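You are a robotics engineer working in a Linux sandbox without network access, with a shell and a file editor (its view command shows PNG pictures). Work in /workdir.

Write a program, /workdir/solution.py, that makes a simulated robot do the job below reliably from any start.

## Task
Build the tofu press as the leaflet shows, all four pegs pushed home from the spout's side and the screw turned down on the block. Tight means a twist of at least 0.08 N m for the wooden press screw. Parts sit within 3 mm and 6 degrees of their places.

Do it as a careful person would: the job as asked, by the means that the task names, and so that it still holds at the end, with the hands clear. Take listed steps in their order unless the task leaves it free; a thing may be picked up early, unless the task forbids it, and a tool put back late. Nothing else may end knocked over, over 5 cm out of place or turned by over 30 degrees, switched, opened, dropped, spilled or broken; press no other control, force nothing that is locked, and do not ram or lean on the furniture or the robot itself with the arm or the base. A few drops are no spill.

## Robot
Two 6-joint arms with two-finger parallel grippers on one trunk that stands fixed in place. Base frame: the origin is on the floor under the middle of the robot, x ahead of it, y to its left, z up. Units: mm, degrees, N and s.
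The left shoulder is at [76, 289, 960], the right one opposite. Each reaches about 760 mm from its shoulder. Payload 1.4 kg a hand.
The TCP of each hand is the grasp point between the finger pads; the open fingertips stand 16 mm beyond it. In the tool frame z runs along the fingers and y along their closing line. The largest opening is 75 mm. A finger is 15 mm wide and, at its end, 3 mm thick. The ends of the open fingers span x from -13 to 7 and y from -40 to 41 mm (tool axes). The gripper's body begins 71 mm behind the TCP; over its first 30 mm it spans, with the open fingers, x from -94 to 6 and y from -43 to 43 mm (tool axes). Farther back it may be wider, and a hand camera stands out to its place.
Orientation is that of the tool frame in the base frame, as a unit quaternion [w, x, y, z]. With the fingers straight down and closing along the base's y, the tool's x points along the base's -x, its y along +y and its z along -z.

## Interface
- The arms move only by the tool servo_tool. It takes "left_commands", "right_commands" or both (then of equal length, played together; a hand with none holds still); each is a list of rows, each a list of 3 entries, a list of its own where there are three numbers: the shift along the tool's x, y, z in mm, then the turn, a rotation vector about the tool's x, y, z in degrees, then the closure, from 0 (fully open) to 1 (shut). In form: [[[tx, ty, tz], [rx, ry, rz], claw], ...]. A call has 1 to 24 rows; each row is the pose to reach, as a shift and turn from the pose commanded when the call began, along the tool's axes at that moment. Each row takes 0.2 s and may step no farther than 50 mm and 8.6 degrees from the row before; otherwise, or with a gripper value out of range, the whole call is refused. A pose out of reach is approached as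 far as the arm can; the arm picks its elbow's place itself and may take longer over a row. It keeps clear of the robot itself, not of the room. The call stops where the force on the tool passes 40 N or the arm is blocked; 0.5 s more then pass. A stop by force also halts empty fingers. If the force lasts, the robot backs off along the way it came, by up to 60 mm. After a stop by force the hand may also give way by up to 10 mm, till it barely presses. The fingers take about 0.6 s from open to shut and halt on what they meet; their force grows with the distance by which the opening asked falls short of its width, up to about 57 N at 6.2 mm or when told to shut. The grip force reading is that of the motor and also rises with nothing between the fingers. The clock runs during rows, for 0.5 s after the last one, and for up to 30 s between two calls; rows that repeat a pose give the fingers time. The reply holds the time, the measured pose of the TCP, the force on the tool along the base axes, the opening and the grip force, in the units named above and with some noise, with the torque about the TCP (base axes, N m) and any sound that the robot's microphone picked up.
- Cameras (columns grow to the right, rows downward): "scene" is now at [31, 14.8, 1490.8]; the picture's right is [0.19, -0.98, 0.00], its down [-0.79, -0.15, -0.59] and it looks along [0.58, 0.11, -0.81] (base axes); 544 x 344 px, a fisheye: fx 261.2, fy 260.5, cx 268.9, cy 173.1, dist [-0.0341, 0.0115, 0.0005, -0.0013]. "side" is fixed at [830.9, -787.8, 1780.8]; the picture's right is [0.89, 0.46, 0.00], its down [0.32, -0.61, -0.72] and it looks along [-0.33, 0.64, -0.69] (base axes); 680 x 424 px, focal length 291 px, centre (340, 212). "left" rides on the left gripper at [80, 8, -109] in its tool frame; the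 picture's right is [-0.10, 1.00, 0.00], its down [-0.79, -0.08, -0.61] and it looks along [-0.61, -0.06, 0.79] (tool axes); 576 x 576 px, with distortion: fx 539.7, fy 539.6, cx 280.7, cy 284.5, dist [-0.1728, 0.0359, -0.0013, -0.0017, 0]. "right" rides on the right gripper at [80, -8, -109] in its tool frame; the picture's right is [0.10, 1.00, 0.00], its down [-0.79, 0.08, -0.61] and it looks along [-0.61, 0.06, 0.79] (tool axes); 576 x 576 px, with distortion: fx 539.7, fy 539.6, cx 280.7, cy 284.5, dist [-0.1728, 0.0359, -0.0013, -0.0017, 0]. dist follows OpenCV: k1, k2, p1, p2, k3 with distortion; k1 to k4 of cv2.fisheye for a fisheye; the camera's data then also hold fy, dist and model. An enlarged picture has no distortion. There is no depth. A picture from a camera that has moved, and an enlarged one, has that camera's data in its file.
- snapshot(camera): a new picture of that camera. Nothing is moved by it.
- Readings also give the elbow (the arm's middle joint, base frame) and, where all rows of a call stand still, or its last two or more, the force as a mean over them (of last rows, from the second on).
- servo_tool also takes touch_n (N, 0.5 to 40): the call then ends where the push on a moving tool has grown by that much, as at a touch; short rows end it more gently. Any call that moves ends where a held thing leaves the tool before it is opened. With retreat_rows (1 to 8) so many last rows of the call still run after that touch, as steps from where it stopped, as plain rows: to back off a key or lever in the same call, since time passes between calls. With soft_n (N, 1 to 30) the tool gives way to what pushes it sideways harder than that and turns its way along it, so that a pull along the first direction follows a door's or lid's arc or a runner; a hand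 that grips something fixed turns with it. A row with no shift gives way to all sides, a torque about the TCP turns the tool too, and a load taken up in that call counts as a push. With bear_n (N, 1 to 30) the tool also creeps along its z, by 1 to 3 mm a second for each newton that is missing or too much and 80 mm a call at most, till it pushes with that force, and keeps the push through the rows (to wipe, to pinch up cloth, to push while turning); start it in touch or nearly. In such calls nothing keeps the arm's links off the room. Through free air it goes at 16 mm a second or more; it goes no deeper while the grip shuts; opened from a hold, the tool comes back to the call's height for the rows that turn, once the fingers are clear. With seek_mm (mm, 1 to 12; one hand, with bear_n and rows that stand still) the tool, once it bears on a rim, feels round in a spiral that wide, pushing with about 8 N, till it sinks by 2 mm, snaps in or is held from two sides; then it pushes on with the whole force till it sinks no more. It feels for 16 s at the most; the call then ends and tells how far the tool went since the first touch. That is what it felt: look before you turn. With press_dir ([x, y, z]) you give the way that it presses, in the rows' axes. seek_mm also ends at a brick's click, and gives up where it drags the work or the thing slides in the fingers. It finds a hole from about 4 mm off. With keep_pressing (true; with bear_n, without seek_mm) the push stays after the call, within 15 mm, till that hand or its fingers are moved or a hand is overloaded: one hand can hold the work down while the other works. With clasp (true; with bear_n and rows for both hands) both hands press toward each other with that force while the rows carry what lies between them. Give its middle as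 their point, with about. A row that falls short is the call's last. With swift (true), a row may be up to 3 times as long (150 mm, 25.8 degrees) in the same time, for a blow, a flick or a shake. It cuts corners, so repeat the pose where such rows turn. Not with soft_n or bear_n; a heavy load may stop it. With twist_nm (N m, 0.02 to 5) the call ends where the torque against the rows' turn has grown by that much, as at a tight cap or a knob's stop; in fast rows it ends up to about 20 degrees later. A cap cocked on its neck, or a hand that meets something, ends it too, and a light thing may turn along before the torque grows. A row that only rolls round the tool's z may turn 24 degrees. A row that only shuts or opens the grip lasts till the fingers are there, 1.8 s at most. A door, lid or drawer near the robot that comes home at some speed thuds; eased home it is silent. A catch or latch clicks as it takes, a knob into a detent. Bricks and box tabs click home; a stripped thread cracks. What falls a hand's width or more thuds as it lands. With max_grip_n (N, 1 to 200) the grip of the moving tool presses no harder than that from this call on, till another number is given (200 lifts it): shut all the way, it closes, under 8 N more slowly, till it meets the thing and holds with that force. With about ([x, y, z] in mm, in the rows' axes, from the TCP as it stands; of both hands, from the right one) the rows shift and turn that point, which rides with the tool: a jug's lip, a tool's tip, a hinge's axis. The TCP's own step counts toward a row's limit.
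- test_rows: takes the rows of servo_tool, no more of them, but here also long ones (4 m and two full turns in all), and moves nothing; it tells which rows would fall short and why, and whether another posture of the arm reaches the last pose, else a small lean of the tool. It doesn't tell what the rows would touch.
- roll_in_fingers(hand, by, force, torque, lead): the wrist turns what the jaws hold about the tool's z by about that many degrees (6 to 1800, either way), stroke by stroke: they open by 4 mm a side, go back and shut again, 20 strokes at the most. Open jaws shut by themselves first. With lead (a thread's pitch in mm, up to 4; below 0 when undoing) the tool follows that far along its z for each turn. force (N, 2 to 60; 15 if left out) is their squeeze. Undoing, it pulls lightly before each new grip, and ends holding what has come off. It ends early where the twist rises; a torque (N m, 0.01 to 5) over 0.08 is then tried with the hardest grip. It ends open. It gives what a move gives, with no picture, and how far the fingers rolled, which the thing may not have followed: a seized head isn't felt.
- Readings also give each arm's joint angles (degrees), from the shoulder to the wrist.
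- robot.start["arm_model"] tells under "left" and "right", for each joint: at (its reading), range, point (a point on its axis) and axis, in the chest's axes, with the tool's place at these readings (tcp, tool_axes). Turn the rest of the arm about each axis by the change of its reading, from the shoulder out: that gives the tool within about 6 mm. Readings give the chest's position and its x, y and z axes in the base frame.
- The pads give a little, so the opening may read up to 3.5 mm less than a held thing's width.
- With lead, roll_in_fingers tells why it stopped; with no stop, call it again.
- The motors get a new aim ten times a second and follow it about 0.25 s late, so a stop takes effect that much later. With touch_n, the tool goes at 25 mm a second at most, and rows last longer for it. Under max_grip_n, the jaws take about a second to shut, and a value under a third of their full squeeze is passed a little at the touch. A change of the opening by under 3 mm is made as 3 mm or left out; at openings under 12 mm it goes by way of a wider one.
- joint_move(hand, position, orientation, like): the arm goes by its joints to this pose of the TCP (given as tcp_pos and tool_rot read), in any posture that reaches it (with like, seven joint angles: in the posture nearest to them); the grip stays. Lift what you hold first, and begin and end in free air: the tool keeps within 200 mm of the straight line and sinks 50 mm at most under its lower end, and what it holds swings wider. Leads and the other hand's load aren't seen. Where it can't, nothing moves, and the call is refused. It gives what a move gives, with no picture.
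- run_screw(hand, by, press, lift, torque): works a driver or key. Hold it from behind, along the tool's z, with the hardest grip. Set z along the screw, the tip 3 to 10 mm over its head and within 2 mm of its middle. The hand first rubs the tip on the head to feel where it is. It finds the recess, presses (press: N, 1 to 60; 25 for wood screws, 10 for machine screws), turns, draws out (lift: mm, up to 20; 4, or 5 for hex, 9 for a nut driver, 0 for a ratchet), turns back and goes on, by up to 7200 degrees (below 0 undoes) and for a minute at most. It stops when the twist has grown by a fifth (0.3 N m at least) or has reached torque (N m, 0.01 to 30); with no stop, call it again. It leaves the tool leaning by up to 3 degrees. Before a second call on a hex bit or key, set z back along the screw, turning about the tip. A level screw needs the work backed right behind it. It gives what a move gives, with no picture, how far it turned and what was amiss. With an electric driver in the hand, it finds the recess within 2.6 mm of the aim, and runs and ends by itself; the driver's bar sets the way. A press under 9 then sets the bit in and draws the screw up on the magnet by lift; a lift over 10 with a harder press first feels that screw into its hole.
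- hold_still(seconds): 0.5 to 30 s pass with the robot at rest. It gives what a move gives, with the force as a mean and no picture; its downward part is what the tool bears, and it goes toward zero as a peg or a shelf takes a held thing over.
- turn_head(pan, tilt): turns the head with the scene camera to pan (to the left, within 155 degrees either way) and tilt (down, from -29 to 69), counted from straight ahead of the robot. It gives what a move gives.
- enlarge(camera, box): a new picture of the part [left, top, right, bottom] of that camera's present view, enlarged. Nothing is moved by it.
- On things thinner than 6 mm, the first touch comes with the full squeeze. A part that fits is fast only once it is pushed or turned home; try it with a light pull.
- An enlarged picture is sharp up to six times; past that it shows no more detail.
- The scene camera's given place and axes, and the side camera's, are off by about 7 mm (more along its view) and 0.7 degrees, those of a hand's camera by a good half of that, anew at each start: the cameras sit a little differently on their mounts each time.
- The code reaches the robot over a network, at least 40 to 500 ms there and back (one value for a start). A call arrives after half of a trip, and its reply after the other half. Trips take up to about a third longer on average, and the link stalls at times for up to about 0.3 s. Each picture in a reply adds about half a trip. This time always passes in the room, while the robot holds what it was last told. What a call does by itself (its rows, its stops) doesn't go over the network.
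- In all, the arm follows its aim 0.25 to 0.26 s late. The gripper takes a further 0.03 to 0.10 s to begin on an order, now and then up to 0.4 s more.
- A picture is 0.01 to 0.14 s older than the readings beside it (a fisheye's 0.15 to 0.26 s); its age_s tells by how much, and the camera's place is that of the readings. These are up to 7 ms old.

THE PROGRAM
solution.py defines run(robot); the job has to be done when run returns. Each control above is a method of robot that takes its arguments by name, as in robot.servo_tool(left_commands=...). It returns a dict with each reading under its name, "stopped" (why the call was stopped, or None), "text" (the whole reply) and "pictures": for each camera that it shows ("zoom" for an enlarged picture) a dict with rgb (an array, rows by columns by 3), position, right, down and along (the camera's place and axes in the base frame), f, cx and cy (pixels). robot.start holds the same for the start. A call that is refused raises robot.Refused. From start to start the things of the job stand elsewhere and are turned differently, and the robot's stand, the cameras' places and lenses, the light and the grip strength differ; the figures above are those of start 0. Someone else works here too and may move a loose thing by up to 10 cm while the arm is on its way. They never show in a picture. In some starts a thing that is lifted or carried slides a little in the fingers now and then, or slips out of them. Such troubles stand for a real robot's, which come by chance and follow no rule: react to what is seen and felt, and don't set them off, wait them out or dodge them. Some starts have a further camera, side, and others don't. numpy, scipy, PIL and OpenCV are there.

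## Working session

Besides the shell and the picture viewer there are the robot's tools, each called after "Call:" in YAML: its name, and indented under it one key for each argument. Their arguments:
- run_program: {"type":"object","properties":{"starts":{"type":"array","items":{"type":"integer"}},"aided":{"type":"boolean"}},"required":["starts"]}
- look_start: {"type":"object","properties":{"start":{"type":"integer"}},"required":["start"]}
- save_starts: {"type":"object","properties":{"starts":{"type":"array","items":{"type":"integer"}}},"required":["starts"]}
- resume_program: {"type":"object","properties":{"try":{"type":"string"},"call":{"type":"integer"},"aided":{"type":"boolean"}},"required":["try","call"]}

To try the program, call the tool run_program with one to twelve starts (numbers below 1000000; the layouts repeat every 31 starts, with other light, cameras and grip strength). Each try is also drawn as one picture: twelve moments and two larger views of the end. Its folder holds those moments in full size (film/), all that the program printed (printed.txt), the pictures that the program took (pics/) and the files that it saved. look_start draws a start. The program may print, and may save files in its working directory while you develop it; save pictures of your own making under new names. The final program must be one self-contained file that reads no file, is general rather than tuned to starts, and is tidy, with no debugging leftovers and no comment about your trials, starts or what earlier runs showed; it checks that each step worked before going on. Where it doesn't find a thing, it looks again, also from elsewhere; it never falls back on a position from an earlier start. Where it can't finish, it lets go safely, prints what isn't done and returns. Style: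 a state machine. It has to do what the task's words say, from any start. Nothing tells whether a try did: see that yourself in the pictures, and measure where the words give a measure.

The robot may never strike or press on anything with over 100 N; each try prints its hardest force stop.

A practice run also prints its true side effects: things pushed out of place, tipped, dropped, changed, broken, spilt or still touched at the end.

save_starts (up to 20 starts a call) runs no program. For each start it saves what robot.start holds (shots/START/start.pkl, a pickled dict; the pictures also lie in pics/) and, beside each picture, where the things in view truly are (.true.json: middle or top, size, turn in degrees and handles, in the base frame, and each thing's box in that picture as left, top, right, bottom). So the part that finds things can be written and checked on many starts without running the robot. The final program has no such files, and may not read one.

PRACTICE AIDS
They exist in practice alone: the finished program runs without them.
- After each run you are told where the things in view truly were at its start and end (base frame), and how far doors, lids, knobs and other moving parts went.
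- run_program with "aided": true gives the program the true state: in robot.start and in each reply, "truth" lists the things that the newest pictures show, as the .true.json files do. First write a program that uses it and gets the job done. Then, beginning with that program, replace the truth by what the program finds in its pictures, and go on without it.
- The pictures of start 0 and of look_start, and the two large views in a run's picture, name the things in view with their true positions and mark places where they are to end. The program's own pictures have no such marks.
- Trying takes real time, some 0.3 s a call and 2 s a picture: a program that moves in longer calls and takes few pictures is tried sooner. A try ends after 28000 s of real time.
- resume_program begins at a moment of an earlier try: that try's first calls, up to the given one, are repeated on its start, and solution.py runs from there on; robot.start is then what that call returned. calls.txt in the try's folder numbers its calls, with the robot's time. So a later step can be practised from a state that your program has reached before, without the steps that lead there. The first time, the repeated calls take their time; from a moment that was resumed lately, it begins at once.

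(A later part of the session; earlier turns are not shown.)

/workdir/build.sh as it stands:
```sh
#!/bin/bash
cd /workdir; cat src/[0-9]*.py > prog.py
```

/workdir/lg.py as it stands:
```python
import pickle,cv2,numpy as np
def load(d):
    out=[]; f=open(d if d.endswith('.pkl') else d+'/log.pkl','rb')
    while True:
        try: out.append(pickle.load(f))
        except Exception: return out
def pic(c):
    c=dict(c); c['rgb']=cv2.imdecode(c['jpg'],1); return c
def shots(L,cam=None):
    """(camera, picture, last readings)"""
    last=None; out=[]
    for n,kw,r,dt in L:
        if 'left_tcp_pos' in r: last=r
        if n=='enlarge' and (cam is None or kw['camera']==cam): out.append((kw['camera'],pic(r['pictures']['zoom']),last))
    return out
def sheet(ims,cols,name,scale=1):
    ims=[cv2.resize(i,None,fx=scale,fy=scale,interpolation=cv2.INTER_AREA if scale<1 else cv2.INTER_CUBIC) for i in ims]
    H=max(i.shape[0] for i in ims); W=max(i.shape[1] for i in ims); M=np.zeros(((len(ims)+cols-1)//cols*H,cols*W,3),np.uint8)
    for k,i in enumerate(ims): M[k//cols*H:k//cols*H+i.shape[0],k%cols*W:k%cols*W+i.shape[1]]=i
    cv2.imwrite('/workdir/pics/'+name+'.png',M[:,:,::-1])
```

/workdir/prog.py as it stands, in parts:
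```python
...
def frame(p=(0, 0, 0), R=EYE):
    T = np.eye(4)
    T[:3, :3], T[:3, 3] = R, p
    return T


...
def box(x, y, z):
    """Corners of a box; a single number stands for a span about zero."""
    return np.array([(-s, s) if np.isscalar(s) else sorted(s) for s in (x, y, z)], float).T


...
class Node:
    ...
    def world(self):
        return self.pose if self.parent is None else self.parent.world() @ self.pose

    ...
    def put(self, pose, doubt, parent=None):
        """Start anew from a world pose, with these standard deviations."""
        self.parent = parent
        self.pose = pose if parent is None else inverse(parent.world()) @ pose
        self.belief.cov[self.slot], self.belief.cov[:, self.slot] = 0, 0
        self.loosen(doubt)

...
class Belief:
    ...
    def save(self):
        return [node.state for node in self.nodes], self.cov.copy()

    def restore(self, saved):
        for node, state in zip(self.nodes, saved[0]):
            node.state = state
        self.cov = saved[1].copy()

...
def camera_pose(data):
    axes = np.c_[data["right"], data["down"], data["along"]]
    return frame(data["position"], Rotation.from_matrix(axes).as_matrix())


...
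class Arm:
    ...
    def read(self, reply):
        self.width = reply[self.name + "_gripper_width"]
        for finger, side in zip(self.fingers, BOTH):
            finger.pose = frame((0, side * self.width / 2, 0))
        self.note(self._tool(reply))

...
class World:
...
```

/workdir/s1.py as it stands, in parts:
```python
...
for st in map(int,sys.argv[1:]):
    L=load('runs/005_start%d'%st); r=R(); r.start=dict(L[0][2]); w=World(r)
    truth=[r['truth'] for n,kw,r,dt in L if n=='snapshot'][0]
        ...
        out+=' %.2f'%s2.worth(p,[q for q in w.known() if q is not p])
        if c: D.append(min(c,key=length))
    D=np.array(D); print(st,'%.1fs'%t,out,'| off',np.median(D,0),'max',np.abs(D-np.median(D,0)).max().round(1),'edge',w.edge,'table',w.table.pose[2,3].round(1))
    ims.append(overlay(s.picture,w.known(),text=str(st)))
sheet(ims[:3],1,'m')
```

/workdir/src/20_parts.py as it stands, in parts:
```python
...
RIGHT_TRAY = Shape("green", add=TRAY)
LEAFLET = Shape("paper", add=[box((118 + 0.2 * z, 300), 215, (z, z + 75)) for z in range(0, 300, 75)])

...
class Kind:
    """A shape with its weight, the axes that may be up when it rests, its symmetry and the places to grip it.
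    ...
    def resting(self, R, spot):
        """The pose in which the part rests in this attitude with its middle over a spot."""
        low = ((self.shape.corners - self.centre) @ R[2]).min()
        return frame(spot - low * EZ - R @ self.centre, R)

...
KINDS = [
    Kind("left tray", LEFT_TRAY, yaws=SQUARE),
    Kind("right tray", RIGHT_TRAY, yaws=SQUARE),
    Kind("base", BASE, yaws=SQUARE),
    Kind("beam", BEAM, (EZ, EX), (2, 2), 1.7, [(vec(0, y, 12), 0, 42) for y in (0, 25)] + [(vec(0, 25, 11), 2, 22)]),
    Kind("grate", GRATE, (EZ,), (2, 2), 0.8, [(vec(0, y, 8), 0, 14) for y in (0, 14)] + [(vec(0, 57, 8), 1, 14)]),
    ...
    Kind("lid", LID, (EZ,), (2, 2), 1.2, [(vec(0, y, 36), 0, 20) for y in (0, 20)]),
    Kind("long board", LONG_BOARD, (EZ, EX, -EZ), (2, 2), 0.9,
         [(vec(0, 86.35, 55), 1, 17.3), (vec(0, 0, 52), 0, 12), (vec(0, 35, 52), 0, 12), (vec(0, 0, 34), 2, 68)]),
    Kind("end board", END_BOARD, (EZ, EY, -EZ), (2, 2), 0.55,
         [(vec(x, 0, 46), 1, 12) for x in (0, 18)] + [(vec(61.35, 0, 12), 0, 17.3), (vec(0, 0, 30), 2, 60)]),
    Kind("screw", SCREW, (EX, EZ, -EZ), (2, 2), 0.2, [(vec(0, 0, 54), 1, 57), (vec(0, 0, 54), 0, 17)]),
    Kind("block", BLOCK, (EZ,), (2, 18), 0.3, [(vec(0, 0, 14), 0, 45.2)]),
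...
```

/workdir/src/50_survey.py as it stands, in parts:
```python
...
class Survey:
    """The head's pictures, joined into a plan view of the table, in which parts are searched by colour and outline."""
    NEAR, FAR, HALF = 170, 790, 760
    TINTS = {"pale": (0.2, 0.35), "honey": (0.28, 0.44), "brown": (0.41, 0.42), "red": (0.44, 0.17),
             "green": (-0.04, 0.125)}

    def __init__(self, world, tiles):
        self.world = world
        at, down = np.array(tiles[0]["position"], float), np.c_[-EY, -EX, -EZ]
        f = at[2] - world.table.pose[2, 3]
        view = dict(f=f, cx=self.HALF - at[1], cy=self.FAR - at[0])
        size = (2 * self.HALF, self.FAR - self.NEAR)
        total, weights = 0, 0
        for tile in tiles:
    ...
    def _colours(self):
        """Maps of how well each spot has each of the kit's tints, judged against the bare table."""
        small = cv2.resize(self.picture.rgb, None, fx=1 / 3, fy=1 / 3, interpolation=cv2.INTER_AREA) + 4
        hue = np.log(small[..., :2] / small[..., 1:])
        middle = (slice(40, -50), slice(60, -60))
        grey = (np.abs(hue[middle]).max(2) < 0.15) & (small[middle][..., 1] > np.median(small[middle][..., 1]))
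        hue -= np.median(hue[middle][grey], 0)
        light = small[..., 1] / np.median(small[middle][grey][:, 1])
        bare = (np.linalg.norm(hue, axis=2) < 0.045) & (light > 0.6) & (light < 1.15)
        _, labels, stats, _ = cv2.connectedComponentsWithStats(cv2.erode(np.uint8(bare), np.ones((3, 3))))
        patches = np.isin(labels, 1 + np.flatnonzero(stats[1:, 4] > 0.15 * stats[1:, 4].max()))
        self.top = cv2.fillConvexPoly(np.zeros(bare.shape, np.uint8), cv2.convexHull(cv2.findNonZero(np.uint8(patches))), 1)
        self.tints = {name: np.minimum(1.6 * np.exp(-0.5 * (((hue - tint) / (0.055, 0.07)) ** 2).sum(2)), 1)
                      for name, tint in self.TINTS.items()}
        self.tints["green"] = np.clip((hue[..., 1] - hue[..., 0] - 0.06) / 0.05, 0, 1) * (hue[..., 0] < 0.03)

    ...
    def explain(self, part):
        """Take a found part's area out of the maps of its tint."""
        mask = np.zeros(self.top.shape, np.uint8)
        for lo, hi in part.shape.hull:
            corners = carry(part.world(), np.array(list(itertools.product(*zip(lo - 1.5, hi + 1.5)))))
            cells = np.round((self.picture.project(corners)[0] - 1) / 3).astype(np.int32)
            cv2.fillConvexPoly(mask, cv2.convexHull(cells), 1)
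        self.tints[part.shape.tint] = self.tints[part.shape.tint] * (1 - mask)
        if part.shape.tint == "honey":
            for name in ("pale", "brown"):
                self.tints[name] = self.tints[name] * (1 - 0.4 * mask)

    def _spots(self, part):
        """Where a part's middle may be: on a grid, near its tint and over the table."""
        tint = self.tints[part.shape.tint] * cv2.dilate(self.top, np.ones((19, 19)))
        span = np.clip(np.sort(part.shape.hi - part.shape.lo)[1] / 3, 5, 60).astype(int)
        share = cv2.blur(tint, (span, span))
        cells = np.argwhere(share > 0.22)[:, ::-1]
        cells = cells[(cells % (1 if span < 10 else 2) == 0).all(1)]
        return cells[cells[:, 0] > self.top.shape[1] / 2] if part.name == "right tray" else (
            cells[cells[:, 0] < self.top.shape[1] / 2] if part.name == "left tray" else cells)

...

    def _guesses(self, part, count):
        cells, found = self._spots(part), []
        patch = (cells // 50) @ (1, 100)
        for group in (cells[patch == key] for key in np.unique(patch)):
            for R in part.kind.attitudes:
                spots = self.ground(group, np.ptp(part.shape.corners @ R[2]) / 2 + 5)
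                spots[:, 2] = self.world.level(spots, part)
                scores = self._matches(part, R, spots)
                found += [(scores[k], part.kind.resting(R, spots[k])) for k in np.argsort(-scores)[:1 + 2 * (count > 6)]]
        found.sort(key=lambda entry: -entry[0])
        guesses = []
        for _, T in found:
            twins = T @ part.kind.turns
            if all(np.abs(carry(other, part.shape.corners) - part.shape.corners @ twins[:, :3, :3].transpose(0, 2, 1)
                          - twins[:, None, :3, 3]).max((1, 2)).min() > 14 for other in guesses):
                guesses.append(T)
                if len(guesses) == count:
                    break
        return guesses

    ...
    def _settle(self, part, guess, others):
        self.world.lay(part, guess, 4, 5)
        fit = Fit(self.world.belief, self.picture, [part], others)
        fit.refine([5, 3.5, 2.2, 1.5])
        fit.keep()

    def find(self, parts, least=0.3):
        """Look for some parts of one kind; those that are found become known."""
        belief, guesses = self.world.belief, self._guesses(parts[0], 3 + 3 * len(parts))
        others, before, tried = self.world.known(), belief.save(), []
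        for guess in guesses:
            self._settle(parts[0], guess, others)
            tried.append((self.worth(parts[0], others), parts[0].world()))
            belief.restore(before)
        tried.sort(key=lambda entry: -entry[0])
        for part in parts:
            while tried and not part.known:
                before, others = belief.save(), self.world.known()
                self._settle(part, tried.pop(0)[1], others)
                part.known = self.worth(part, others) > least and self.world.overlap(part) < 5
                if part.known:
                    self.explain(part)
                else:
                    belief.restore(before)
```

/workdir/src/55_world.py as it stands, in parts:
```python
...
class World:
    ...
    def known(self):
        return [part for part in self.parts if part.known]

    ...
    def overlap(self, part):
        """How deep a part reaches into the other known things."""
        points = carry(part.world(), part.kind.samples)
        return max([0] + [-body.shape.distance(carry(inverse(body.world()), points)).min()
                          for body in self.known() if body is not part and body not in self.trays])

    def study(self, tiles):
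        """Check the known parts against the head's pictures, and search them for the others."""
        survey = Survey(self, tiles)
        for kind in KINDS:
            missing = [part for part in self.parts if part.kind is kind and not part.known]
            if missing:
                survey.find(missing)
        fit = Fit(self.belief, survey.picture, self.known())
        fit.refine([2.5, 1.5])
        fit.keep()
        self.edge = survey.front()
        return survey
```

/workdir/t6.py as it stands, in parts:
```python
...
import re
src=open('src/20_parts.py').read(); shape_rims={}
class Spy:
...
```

View /workdir/pics/m.png

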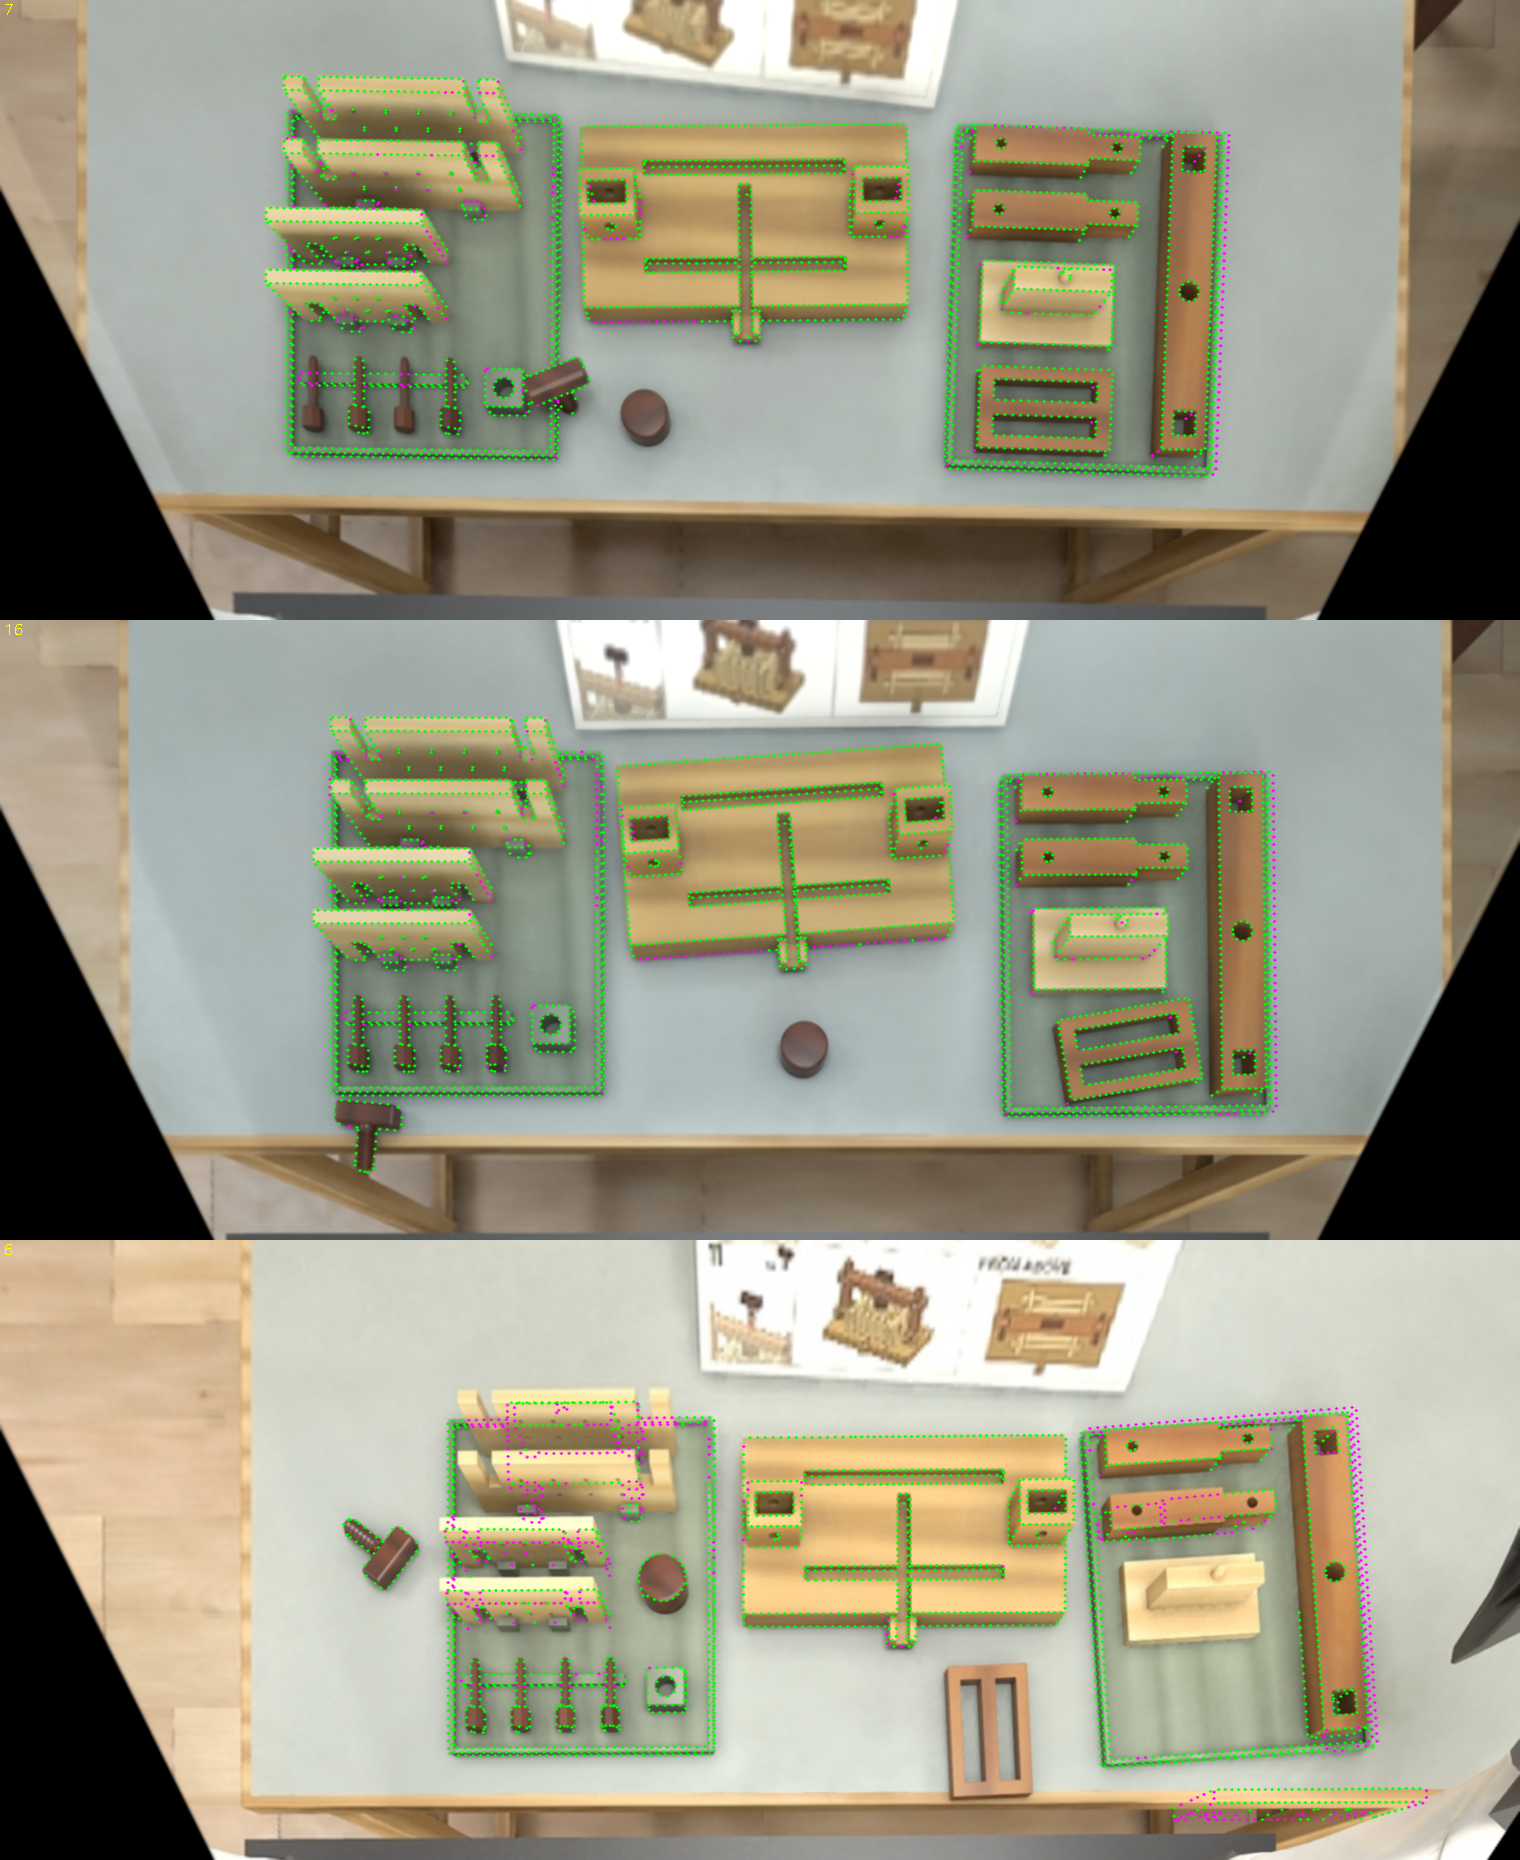

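```bash
cd /workdir && python3 - <<'E'
s=open('src/50_survey.py').read()
s=s.replace('''    TINTS = {"pale": (0.2, 0.35), "honey": (0.28, 0.44), "brown": (0.41, 0.42), "red": (0.44, 0.17),
             "green": (-0.04, 0.125)}
''','''    HUES = {"pale": (53, 90), "honey": (52, 68), "brown": (35, 51), "red": (2, 32)}
''')
a=s.index('        self.tints = {name'); b=s.index('        self.tints["green"]')
s=s[:a]+'''        angle, strength = np.degrees(np.arctan2(hue[..., 1], hue[..., 0])), np.linalg.norm(hue, axis=2)
        wood = np.clip((strength - 0.1) / 0.08, 0, 1) * (0.35 + 0.65 * self.top)
        self.tints = {name: wood * np.clip(1 + np.minimum(angle - lo, hi - angle) / 5, 0, 1)
                      for name, (lo, hi) in self.HUES.items()}
        self.tints["red"] = np.maximum(self.tints["red"], (light < 0.4) * (angle < 45) * (hue[..., 0] > 0.08) * self.top)
'''+s[b:]
s=s.replace('''np.clip((hue[..., 1] - hue[..., 0] - 0.06) / 0.05, 0, 1) * (hue[..., 0] < 0.03)''','''np.clip((hue[..., 1] - hue[..., 0] - 0.04) / 0.05, 0, 1) * (hue[..., 0] < 0.02)''')
s=s.replace('''        self.tints[part.shape.tint] = self.tints[part.shape.tint] * (1 - mask)
        if part.shape.tint == "honey":
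            for name in ("pale", "brown"):
                self.tints[name] = self.tints[name] * (1 - 0.4 * mask)
''','''        for name in self.HUES:
            self.tints[name] = self.tints[name] * (1 - mask * (1 if name == part.shape.tint else 0.4 * (part.shape.tint != "green")))
''')
s=s.replace('''        tint = self.tints[part.shape.tint] * cv2.dilate(self.top, np.ones((19, 19)))
''','')
s=s.replace('''share = cv2.blur(tint, (span, span))''','''share = cv2.blur(self.tints[part.shape.tint], (span, span)) * cv2.dilate(self.top, np.ones((13, 13)))''')
open('src/50_survey.py','w').write(s)
E
./build.sh; cat > s2.py <<'E'
from dbg import *
import sys,time
class R: pass
ims=[]
for st in map(int,sys.argv[1:]):
    L=load('runs/005_start%d'%st); r=R(); r.start=dict(L[0][2]); w=World(r)
    tiles=[c for _,c,_ in shots(L,'scene')[:4]]
    w.head.put(camera_pose(tiles[0]),[7,7,9,.7,.7,.7]); s=Survey(w,tiles)
    ims+=[np.uint8(255*np.dstack([s.tints[k] for k in ('red','brown','pale')])),np.uint8(255*np.dstack([s.tints['honey'],s.tints['green'],s.top*.5]))]
sheet(ims,2,'m',1.5)
E
OMP_NUM_THREADS=1 python3 s2.py 7 16 6 3;  OMP_NUM_THREADS=1 python3 s1.py 7 16 6 >/dev/null; OMP_NUM_THREADS=1 python3 s2.py 7 16 6 3
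```

```text
(no output)
```

View /workdir/pics/m.png

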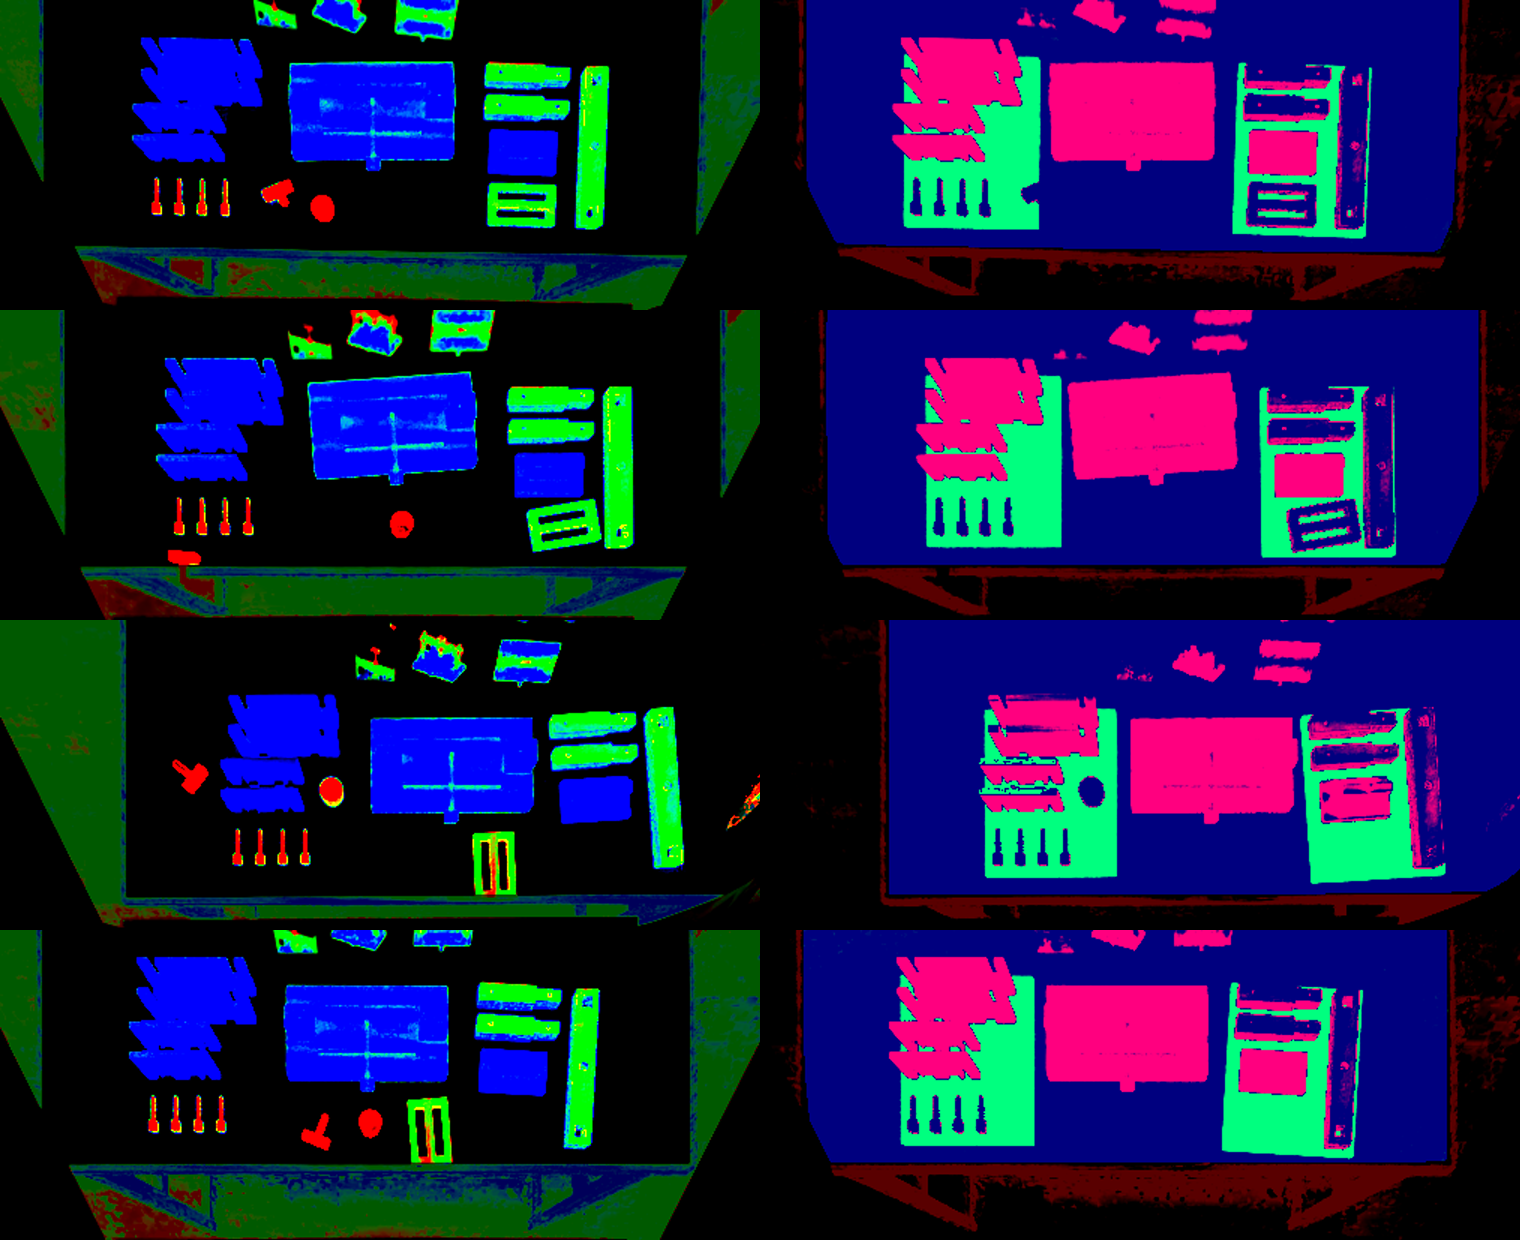

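```bash
cd /workdir && python3 - <<'E'
s=open('src/50_survey.py').read()
s=s.replace('"brown": (35, 51)','"brown": (30, 51)')
s=s.replace('''        for name in self.HUES:
            self.tints[name] = self.tints[name] * (1 - mask * (1 if name == part.shape.tint else 0.4 * (part.shape.tint != "green")))
''','''        for name in self.HUES:
            self.tints[name] = self.tints[name] * (1 - mask * (1 if part.shape.tint in (name, "paper") else 0.45))
''')
s=s.replace('''                if part.known:
                    self.explain(part)
                else:
                    belief.restore(before)''','''                if not part.known:
                    belief.restore(before)
                elif part.shape.tint != "green":
                    self.explain(part)''')
open('src/50_survey.py','w').write(s)
s=open('src/55_world.py').read()
s=s.replace('''                survey.find(missing)
''','''                survey.find(missing)
            if kind is self.base.kind and self.base.known:
                if self.edge is None:
                    self.leaflet.put(frame(self.base.world()[:3, 3]), np.zeros(6), self.table)
                survey.explain(self.leaflet)
''')
open('src/55_world.py','w').write(s)
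s=open('src/20_parts.py').read()
s=s.replace('box((118 + 0.2 * z, 300), 215, (z, z + 75))','box((108 + 0.2 * z, 300), 235, (z, z + 75))')
open('src/20_parts.py','w').write(s)
E
./build.sh; export OMP_NUM_THREADS=1; python3 s1.py 1 3 4 8 9 10 > o1.txt & python3 s1.py 7 16 6 11 13 15; wait; cat o1.txt
```

```text
7 18.4s  0.66 0.55 0.81 0.88 0.91 0.87 0.86 0.81 0.76 0.38 0.82 0.77 0.70 0.63 0.72 0.71 0.70 0.42 | off [-4.52 -4.42  1.46] max 30.6 edge [  0.03 282.31] table 738.5
16 18.6s  0.72 0.56 0.82 0.91 0.89 0.89 0.88 0.79 0.82 0.75 0.84 0.78 0.55 0.55 0.73 0.72 0.73 0.70 | off [  6.13 -11.84  -3.32] max 3.8 edge [  0.   277.08] table 743.3
6 16.7s  0.59 0.46 0.88 0.79 0.85 0.84 0.81 0.76 0.80 MISSING long board 0.72 0.61 0.77 0.72 0.77 0.77 0.77 0.72 | off [-2.71 -8.11  2.69] max 6.5 edge [  0.01 234.54] table 737.3
11 16.7s  0.70 0.54 0.84 0.88 0.88 0.88 0.86 0.81 0.82 0.77 0.81 0.82 0.55 0.58 0.76 0.73 0.71 0.75 | off [  3.74 -12.14   5.56] max 4.1 edge [  0.   278.53] table 734.4
13 16.7s  0.71 0.58 0.83 0.84 0.89 0.89 0.87 0.84 0.82 0.75 0.80 0.76 0.51 0.58 0.77 0.72 0.74 0.74 | off [-18.05 -11.77   2.36] max 5.1 edge [  0.   349.59] table 737.6
15 16.6s  0.59 0.53 0.79 0.88 0.89 0.87 0.85 0.69 0.83 MISSING long board 0.81 0.75 0.73 0.63 0.76 0.76 0.73 0.73 | off [-11.46  -6.75  12.14] max 3.6 edge [  0.   344.35] table 727.9
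1 18.5s  0.70 0.50 0.82 0.87 0.88 0.88 0.87 0.78 0.80 0.75 0.82 0.78 0.64 0.69 0.76 0.73 0.73 0.73 | off [-1.82 -8.53  5.57] max 8.5 edge [  0.01 285.38] table 734.4
3 18.3s  0.75 0.54 0.82 0.88 0.81 0.86 0.84 0.78 0.84 0.80 0.85 0.78 0.71 0.63 0.74 0.72 0.66 0.46 | off [ 12.83 -15.12   1.92] max 5.8 edge [  0.01 319.61] table 738.1
4 15.0s  0.70 0.52 0.78 0.89 0.88 0.88 0.86 0.71 0.81 0.72 0.83 0.76 0.82 0.71 0.78 0.76 0.77 0.74 | off [1.48 3.26 8.3 ] max 9.6 edge [  0.02 329.99] table 731.7
8 13.9s  0.73 0.67 0.78 0.92 0.90 0.89 0.86 0.78 0.79 0.77 0.81 0.78 0.56 0.58 0.69 0.67 0.67 0.65 | off [ 4.1  -4.62  5.84] max 5.1 edge [  0.01 328.42] table 734.2
9 16.6s  0.69 0.56 0.83 0.88 0.89 0.87 0.86 0.79 0.80 0.78 0.84 0.79 0.68 0.71 0.74 0.72 0.75 0.76 | off [ 7.39 -6.11  4.24] max 2.1 edge [ -0.   325.93] table 735.8
10 16.3s  0.62 0.53 0.83 0.87 0.90 0.89 0.65 0.80 0.82 0.52 0.78 0.55 0.65 0.56 0.75 0.74 0.74 0.74 | off [ 3.4  -2.48  3.06] max 119.7 edge [  0.01 278.11] table 736.9
```

```bash
cd /workdir && python3 - <<'E'
s=open('src/50_survey.py').read()
s=s.replace("def _guesses(self, part, count):","def _guesses(self, part, attitudes, count):").replace("for R in part.kind.attitudes:","for R in attitudes:").replace("[:1 + 2 * (count > 6)]","[:4]")
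a=s.index('    def find(')
s=s[:a]+'''    def _tried(self, part, attitudes, count):
        belief, others, tried = self.world.belief, self.world.known(), []
        before = belief.save()
        for guess in self._guesses(part, attitudes, count):
            self._settle(part, guess, others)
            tried.append((self.worth(part, others) * (self.world.overlap(part) < 5), part.world()))
            belief.restore(before)
        return tried

    def find(self, part):
        """Look for a part, first as it usually lies and then in any attitude; if it is found, it becomes known."""
        kind = part.kind
        usual = [R for R in kind.attitudes if R[2] @ kind.attitudes[0][2] > 0.9]
        tried = self._tried(part, usual, 3)
        if max([0] + [worth for worth, _ in tried]) < (0.45 if part.shape.tint == "green" else 0.66):
            tried += self._tried(part, kind.attitudes, 10)
        worth, pose = max(tried, key=lambda entry: entry[0], default=(0, None))
        if worth > 0.36:
            self._settle(part, pose, self.world.known())
            part.known = True
            if part.shape.tint != "green":
                self.explain(part)
'''
open('src/50_survey.py','w').write(s)
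s=open('src/55_world.py').read()
s=s.replace('''        for kind in KINDS:
            missing = [part for part in self.parts if part.kind is kind and not part.known]
            if missing:
                survey.find(missing)
            if kind is self.base.kind and self.base.known:
''','''        for part in self.parts:
            if not part.known:
                survey.find(part)
            if part is self.base and part.known:
''')
open('src/55_world.py','w').write(s)
s=open('src/20_parts.py').read()
a=s.index('    Kind("long board"'); b=s.index('    Kind("end board"'); c=s.index('    Kind("screw"')
s=s[:a]+s[b:c]+s[a:b]+s[c:]
open('src/20_parts.py','w').write(s)
E
./build.sh; export OMP_NUM_THREADS=1; python3 s1.py 1 3 4 8 9 13 > o1.txt & sleep 5; python3 s1.py 7 10 6 11 16 15; wait; cat o1.txt
```

```text
7 14.2s  0.69 0.55 0.81 0.88 0.90 0.88 0.86 0.81 0.82 0.77 0.76 0.70 0.70 0.63 0.73 0.72 0.71 0.70 | off [-6.73 -4.08  1.36] max 19.6 edge [  0.03 282.49] table 738.6
10 10.4s  0.63 0.53 0.84 0.87 0.89 0.87 0.85 0.80 0.84 0.78 0.83 0.73 0.68 0.56 0.75 0.74 0.72 0.74 | off [ 2.7  -3.63  2.62] max 7.3 edge [  0.01 278.25] table 737.4
6 18.3s  0.64 0.46 0.88 0.79 0.85 0.84 0.80 0.76 0.72 0.62 0.68 MISSING long board 0.76 0.73 0.77 0.77 0.77 0.72 | off [-2.61 -7.41  2.75] max 69.8 edge [  0.01 234.52] table 737.3
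11 12.7s  0.69 0.54 0.84 0.88 0.88 0.88 0.87 0.81 0.81 0.82 0.82 0.77 0.55 0.56 0.76 0.73 0.70 0.75 | off [ 2.73 -7.67  5.46] max 5.5 edge [  0.01 279.35] table 734.5
16 14.4s  0.72 0.56 0.82 0.91 0.89 0.89 0.87 0.79 0.83 0.78 0.82 0.75 0.55 0.55 0.72 0.73 0.70 0.74 | off [  6.15 -11.89  -3.31] max 3.8 edge [  0.   277.06] table 743.3
15 12.1s  0.70 0.54 0.80 0.88 0.89 0.88 0.85 0.69 0.81 0.76 0.83 0.74 0.73 0.63 0.77 0.76 0.73 0.73 | off [-11.04  -5.3   11.99] max 3.5 edge [  0.   343.68] table 728.0
1 13.7s  0.70 0.50 0.82 0.87 0.87 0.88 0.87 0.78 0.82 0.78 0.80 0.75 0.64 0.69 0.76 0.73 0.73 0.73 | off [-2.06 -8.54  5.58] max 8.8 edge [  0.01 285.54] table 734.4
3 13.4s  0.75 0.52 0.82 0.87 0.82 0.86 0.84 0.78 0.85 0.78 0.85 0.80 0.71 0.62 0.76 0.72 0.66 0.75 | off [ 12.34 -14.98   1.97] max 5.9 edge [  0.01 320.07] table 738.0
4 13.3s  0.70 0.52 0.78 0.89 0.88 0.88 0.86 0.71 0.83 0.76 0.81 0.72 0.82 0.71 0.78 0.76 0.77 0.75 | off [0.56 3.18 8.24] max 10.4 edge [  0.02 330.6 ] table 731.8
8 14.0s  0.74 0.68 0.78 0.92 0.90 0.89 0.86 0.78 0.81 0.78 0.79 0.77 0.55 0.56 0.69 0.67 0.67 0.67 | off [ 0.11 -3.01  5.78] max 6.1 edge [  0.01 331.12] table 734.2
9 12.3s  0.69 0.57 0.83 0.88 0.89 0.87 0.86 0.79 0.84 0.80 0.80 0.79 0.68 0.71 0.74 0.72 0.75 0.75 | off [ 6.73 -5.52  4.24] max 2.1 edge [ -0.   326.67] table 735.8
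13 13.4s  0.71 0.58 0.83 0.84 0.89 0.89 0.87 0.84 0.81 0.76 0.82 0.75 0.53 0.58 0.77 0.74 0.75 0.74 | off [-17.52 -11.83   2.36] max 4.6 edge [  0.  349.3] table 737.6
```

```bash
cd /workdir && export OMP_NUM_THREADS=1; sed -i "s/^sheet(ims\[:3\],1,'m')/sheet([i[40:560,230:1000] for i in ims[:4]],2,'m')/" s1.py; python3 -m cProfile -s tottime s1.py 7 6 | head -24; python3 -c "
from lg import *
print([t for t in load('runs/005_start7')[0][2]['truth'] if 'screw' in t['name']])"
```

```text
7 17.8s  0.69 0.55 0.81 0.88 0.90 0.88 0.86 0.81 0.82 0.77 0.76 0.70 0.70 0.63 0.73 0.72 0.71 0.70 | off [-6.73 -4.08  1.36] max 19.6 edge [  0.03 282.49] table 738.6
6 26.2s  0.64 0.46 0.88 0.79 0.85 0.84 0.80 0.76 0.72 0.62 0.68 MISSING long board 0.76 0.73 0.77 0.77 0.77 0.72 | off [-2.61 -7.41  2.75] max 69.8 edge [  0.01 234.52] table 737.3
         11909686 function calls (11575425 primitive calls) in 46.155 seconds

   Ordered by: internal time

   ncalls  tottime  percall  cumtime  percall filename:lineno(function)
    14551   12.633    0.001   30.858    0.002 prog.py:993(_matches)
   565997    3.360    0.000    3.360    0.000 {method 'reduce' of 'numpy.ufunc' objects}
    87394    2.448    0.000    2.764    0.000 _methods.py:98(_clip)
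    15771    2.195    0.000    6.235    0.000 prog.py:165(outline)
    48745    1.753    0.000    2.172    0.000 prog.py:225(pierced)
    89682    1.381    0.000    1.580    0.000 prog.py:507(project)
    25505    1.083    0.000    3.826    0.000 prog.py:190(hides)
    33721    0.926    0.000    1.208    0.000 _index_tricks_impl.py:344(__getitem__)
   151794    0.868    0.000    0.868    0.000 prog.py:43(carry)
   426194    0.845    0.000    0.845    0.000 {method 'astype' of 'numpy.ndarray' objects}
     2688    0.723    0.000    1.107    0.000 prog.py:621(_solve)
   197188    0.705    0.000    1.062    0.000 numeric.py:1420(normalize_axis_tuple)
    71944    0.682    0.000    1.398    0.000 prog.py:342(resting)
    14997    0.625    0.000    1.716    0.000 prog.py:1109(level)
    97846    0.615    0.000    1.418    0.000 _linalg.py:2623(norm)
    73035    0.590    0.000    1.734    0.000 _methods.py:117(_mean)
    79887    0.530    0.000    1.776    0.000 prog.py:19(unit)
[{'name': 'wooden press screw', 'centre': [372.0, 183.0, 772.0], 'size': [58.0, 18.0, 64.0], 'yaw': 114.0, 'tilt': 0, 'foot_top_z': [740.0, 804.0]}]
```

View /workdir/pics/m.png

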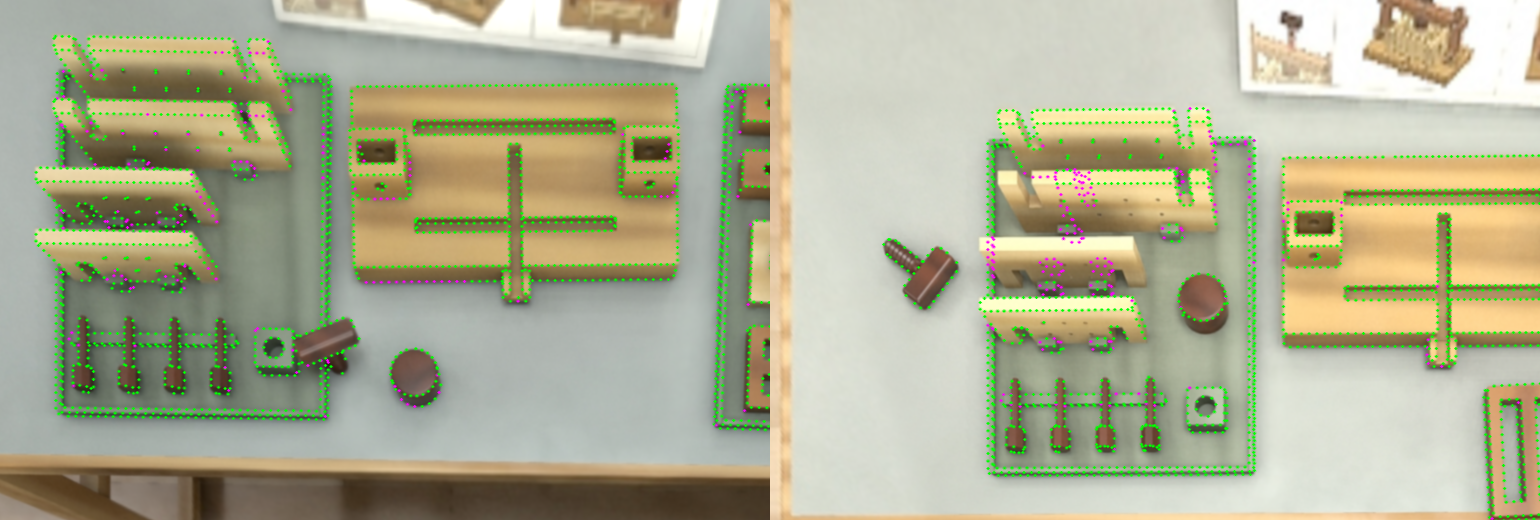

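```bash
cd /workdir && python3 - <<'E'
s=open('src/50_survey.py').read()
a=s.index('        span = np.clip'); b=s.index('        return cells[cells[:, 0] >')
s=s[:a]+'''        tint = self.tints[part.shape.tint] * self.top
        _, width, size = np.sort(part.shape.hi - part.shape.lo) / 3
        near, around = (cv2.blur(tint, (int(span),) * 2) for span in (min(width, 60), size))
        cells = np.argwhere((near > 0.22) & (around * size > 0.2 * width))[:, ::-1]
        cells = cells[(cells % (1 if width < 10 else 2) == 0).all(1)]
'''+s[b:]
s=s.replace("patch = (cells // 50) @ (1, 100)","patch = (cells // (70, 110)) @ (1, 100)")
s=s.replace('''                found += [(scores[k], part.kind.resting(R, spots[k])) for k in np.argsort(-scores)[:4]]''','''                found += [(scores[k], R, spots[k]) for k in np.argsort(-scores)[:6]]''')
s=s.replace('''        for _, T in found:
''','''        for _, R, spot in found:
            T = part.kind.resting(R, spot)
''')
s=s.replace("tried = self._tried(part, usual, 3)","tried = self._tried(part, usual, 4)")
open('src/50_survey.py','w').write(s)
s=open('src/20_parts.py').read()
a=s.index('    Kind("end board"'); b=s.index('    Kind("long board"'); c=s.index('    Kind("screw"')
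s=s[:a]+s[b:c]+s[a:b]+s[c:]
open('src/20_parts.py','w').write(s)
s=open('s1.py').read()
s=s.replace("        if c: D.append(min(c,key=length))","        if c: D.append(min(c,key=length))\n        if p.name=='screw' and st==7: print(p.world(),p.middle)")
open('s1.py','w').write(s)
E
./build.sh; export OMP_NUM_THREADS=1; python3 s1.py 1 3 4 8 9 13 > o1.txt & sleep 5; python3 s1.py 7 10 6 11 16 15; wait; cat o1.txt
```

```text
[[  0.93  -0.38  -0.   378.13]
 [  0.38   0.93  -0.01 189.49]
 [  0.01   0.01   1.   738.47]
 [  0.     0.     0.     1.  ]] [378.06 189.22 770.47]
7 13.1s  0.69 0.54 0.81 0.87 0.91 0.87 0.86 0.81 0.76 0.70 0.82 0.77 0.70 0.63 0.73 0.72 0.71 0.71 | off [-7.68 -5.39  1.35] max 17.0 edge [  0.02 284.37] table 738.6
10 15.9s  0.61 0.53 0.83 0.87 0.90 0.88 0.86 0.80 0.82 0.53 0.78 0.55 0.68 0.56 0.75 0.74 0.74 0.74 | off [ 2.76 -2.58  2.94] max 119.6 edge [  0.01 278.95] table 737.1
6 16.2s  0.69 0.46 0.88 0.79 0.85 0.84 0.81 0.76 0.81 0.71 0.74 0.62 0.76 0.74 0.77 0.77 0.78 0.72 | off [-2.71 -7.5   2.44] max 6.2 edge [  0.01 234.62] table 737.6
11 11.9s  0.70 0.53 0.84 0.88 0.88 0.88 0.86 0.81 0.82 0.77 0.81 0.82 0.54 0.58 0.76 0.73 0.71 0.75 | off [  3.42 -11.42   5.56] max 4.2 edge [  0.   278.82] table 734.4
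16 10.9s  0.72 0.56 0.82 0.91 0.89 0.89 0.87 0.79 0.82 0.75 0.83 0.78 0.55 0.54 0.73 0.72 0.70 0.74 | off [ 10.55 -16.47  -3.34] max 2.3 edge [ -0.   273.92] table 743.3
15 14.5s  0.70 0.54 0.80 0.88 0.89 0.88 0.85 0.70 0.83 0.74 0.81 0.76 0.73 0.63 0.77 0.76 0.73 0.73 | off [-11.17  -5.24  11.98] max 3.6 edge [  0.   343.74] table 728.0
1 9.5s  0.70 0.52 0.82 0.88 0.90 0.88 0.87 0.79 0.80 0.75 0.82 0.78 0.64 0.69 0.75 0.73 0.73 0.74 | off [-1.3  -7.11  5.31] max 11.0 edge [  0.01 284.01] table 734.7
3 10.6s  0.75 0.52 0.82 0.87 0.82 0.86 0.84 0.78 0.84 0.80 0.85 0.78 0.71 0.60 0.76 0.72 0.75 0.66 | off [ 11.87 -15.67   2.  ] max 5.7 edge [  0.01 320.62] table 738.0
4 12.4s  0.70 0.52 0.78 0.89 0.88 0.88 0.86 0.71 0.81 0.72 0.83 0.76 0.82 0.71 0.78 0.76 0.77 0.75 | off [0.81 3.29 8.23] max 9.8 edge [  0.02 330.59] table 731.8
8 12.0s  0.74 0.67 0.78 0.92 0.90 0.89 0.86 0.78 0.79 0.77 0.81 0.78 0.56 0.57 0.69 0.67 0.67 0.67 | off [ 0.47 -2.96  5.83] max 5.7 edge [  0.01 330.99] table 734.2
9 10.5s  0.69 0.57 0.83 0.88 0.89 0.86 0.86 0.79 0.80 0.78 0.84 0.79 0.68 0.74 0.74 0.72 0.75 0.76 | off [ 8.26 -4.78  4.25] max 2.1 edge [ -0.   325.09] table 735.7
13 13.9s  0.71 0.58 0.83 0.84 0.89 0.89 0.87 0.84 0.82 0.75 0.80 0.76 0.50 0.58 0.77 0.74 0.75 0.74 | off [-18.04  -8.07   2.31] max 6.8 edge [  0.   349.07] table 737.7
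```

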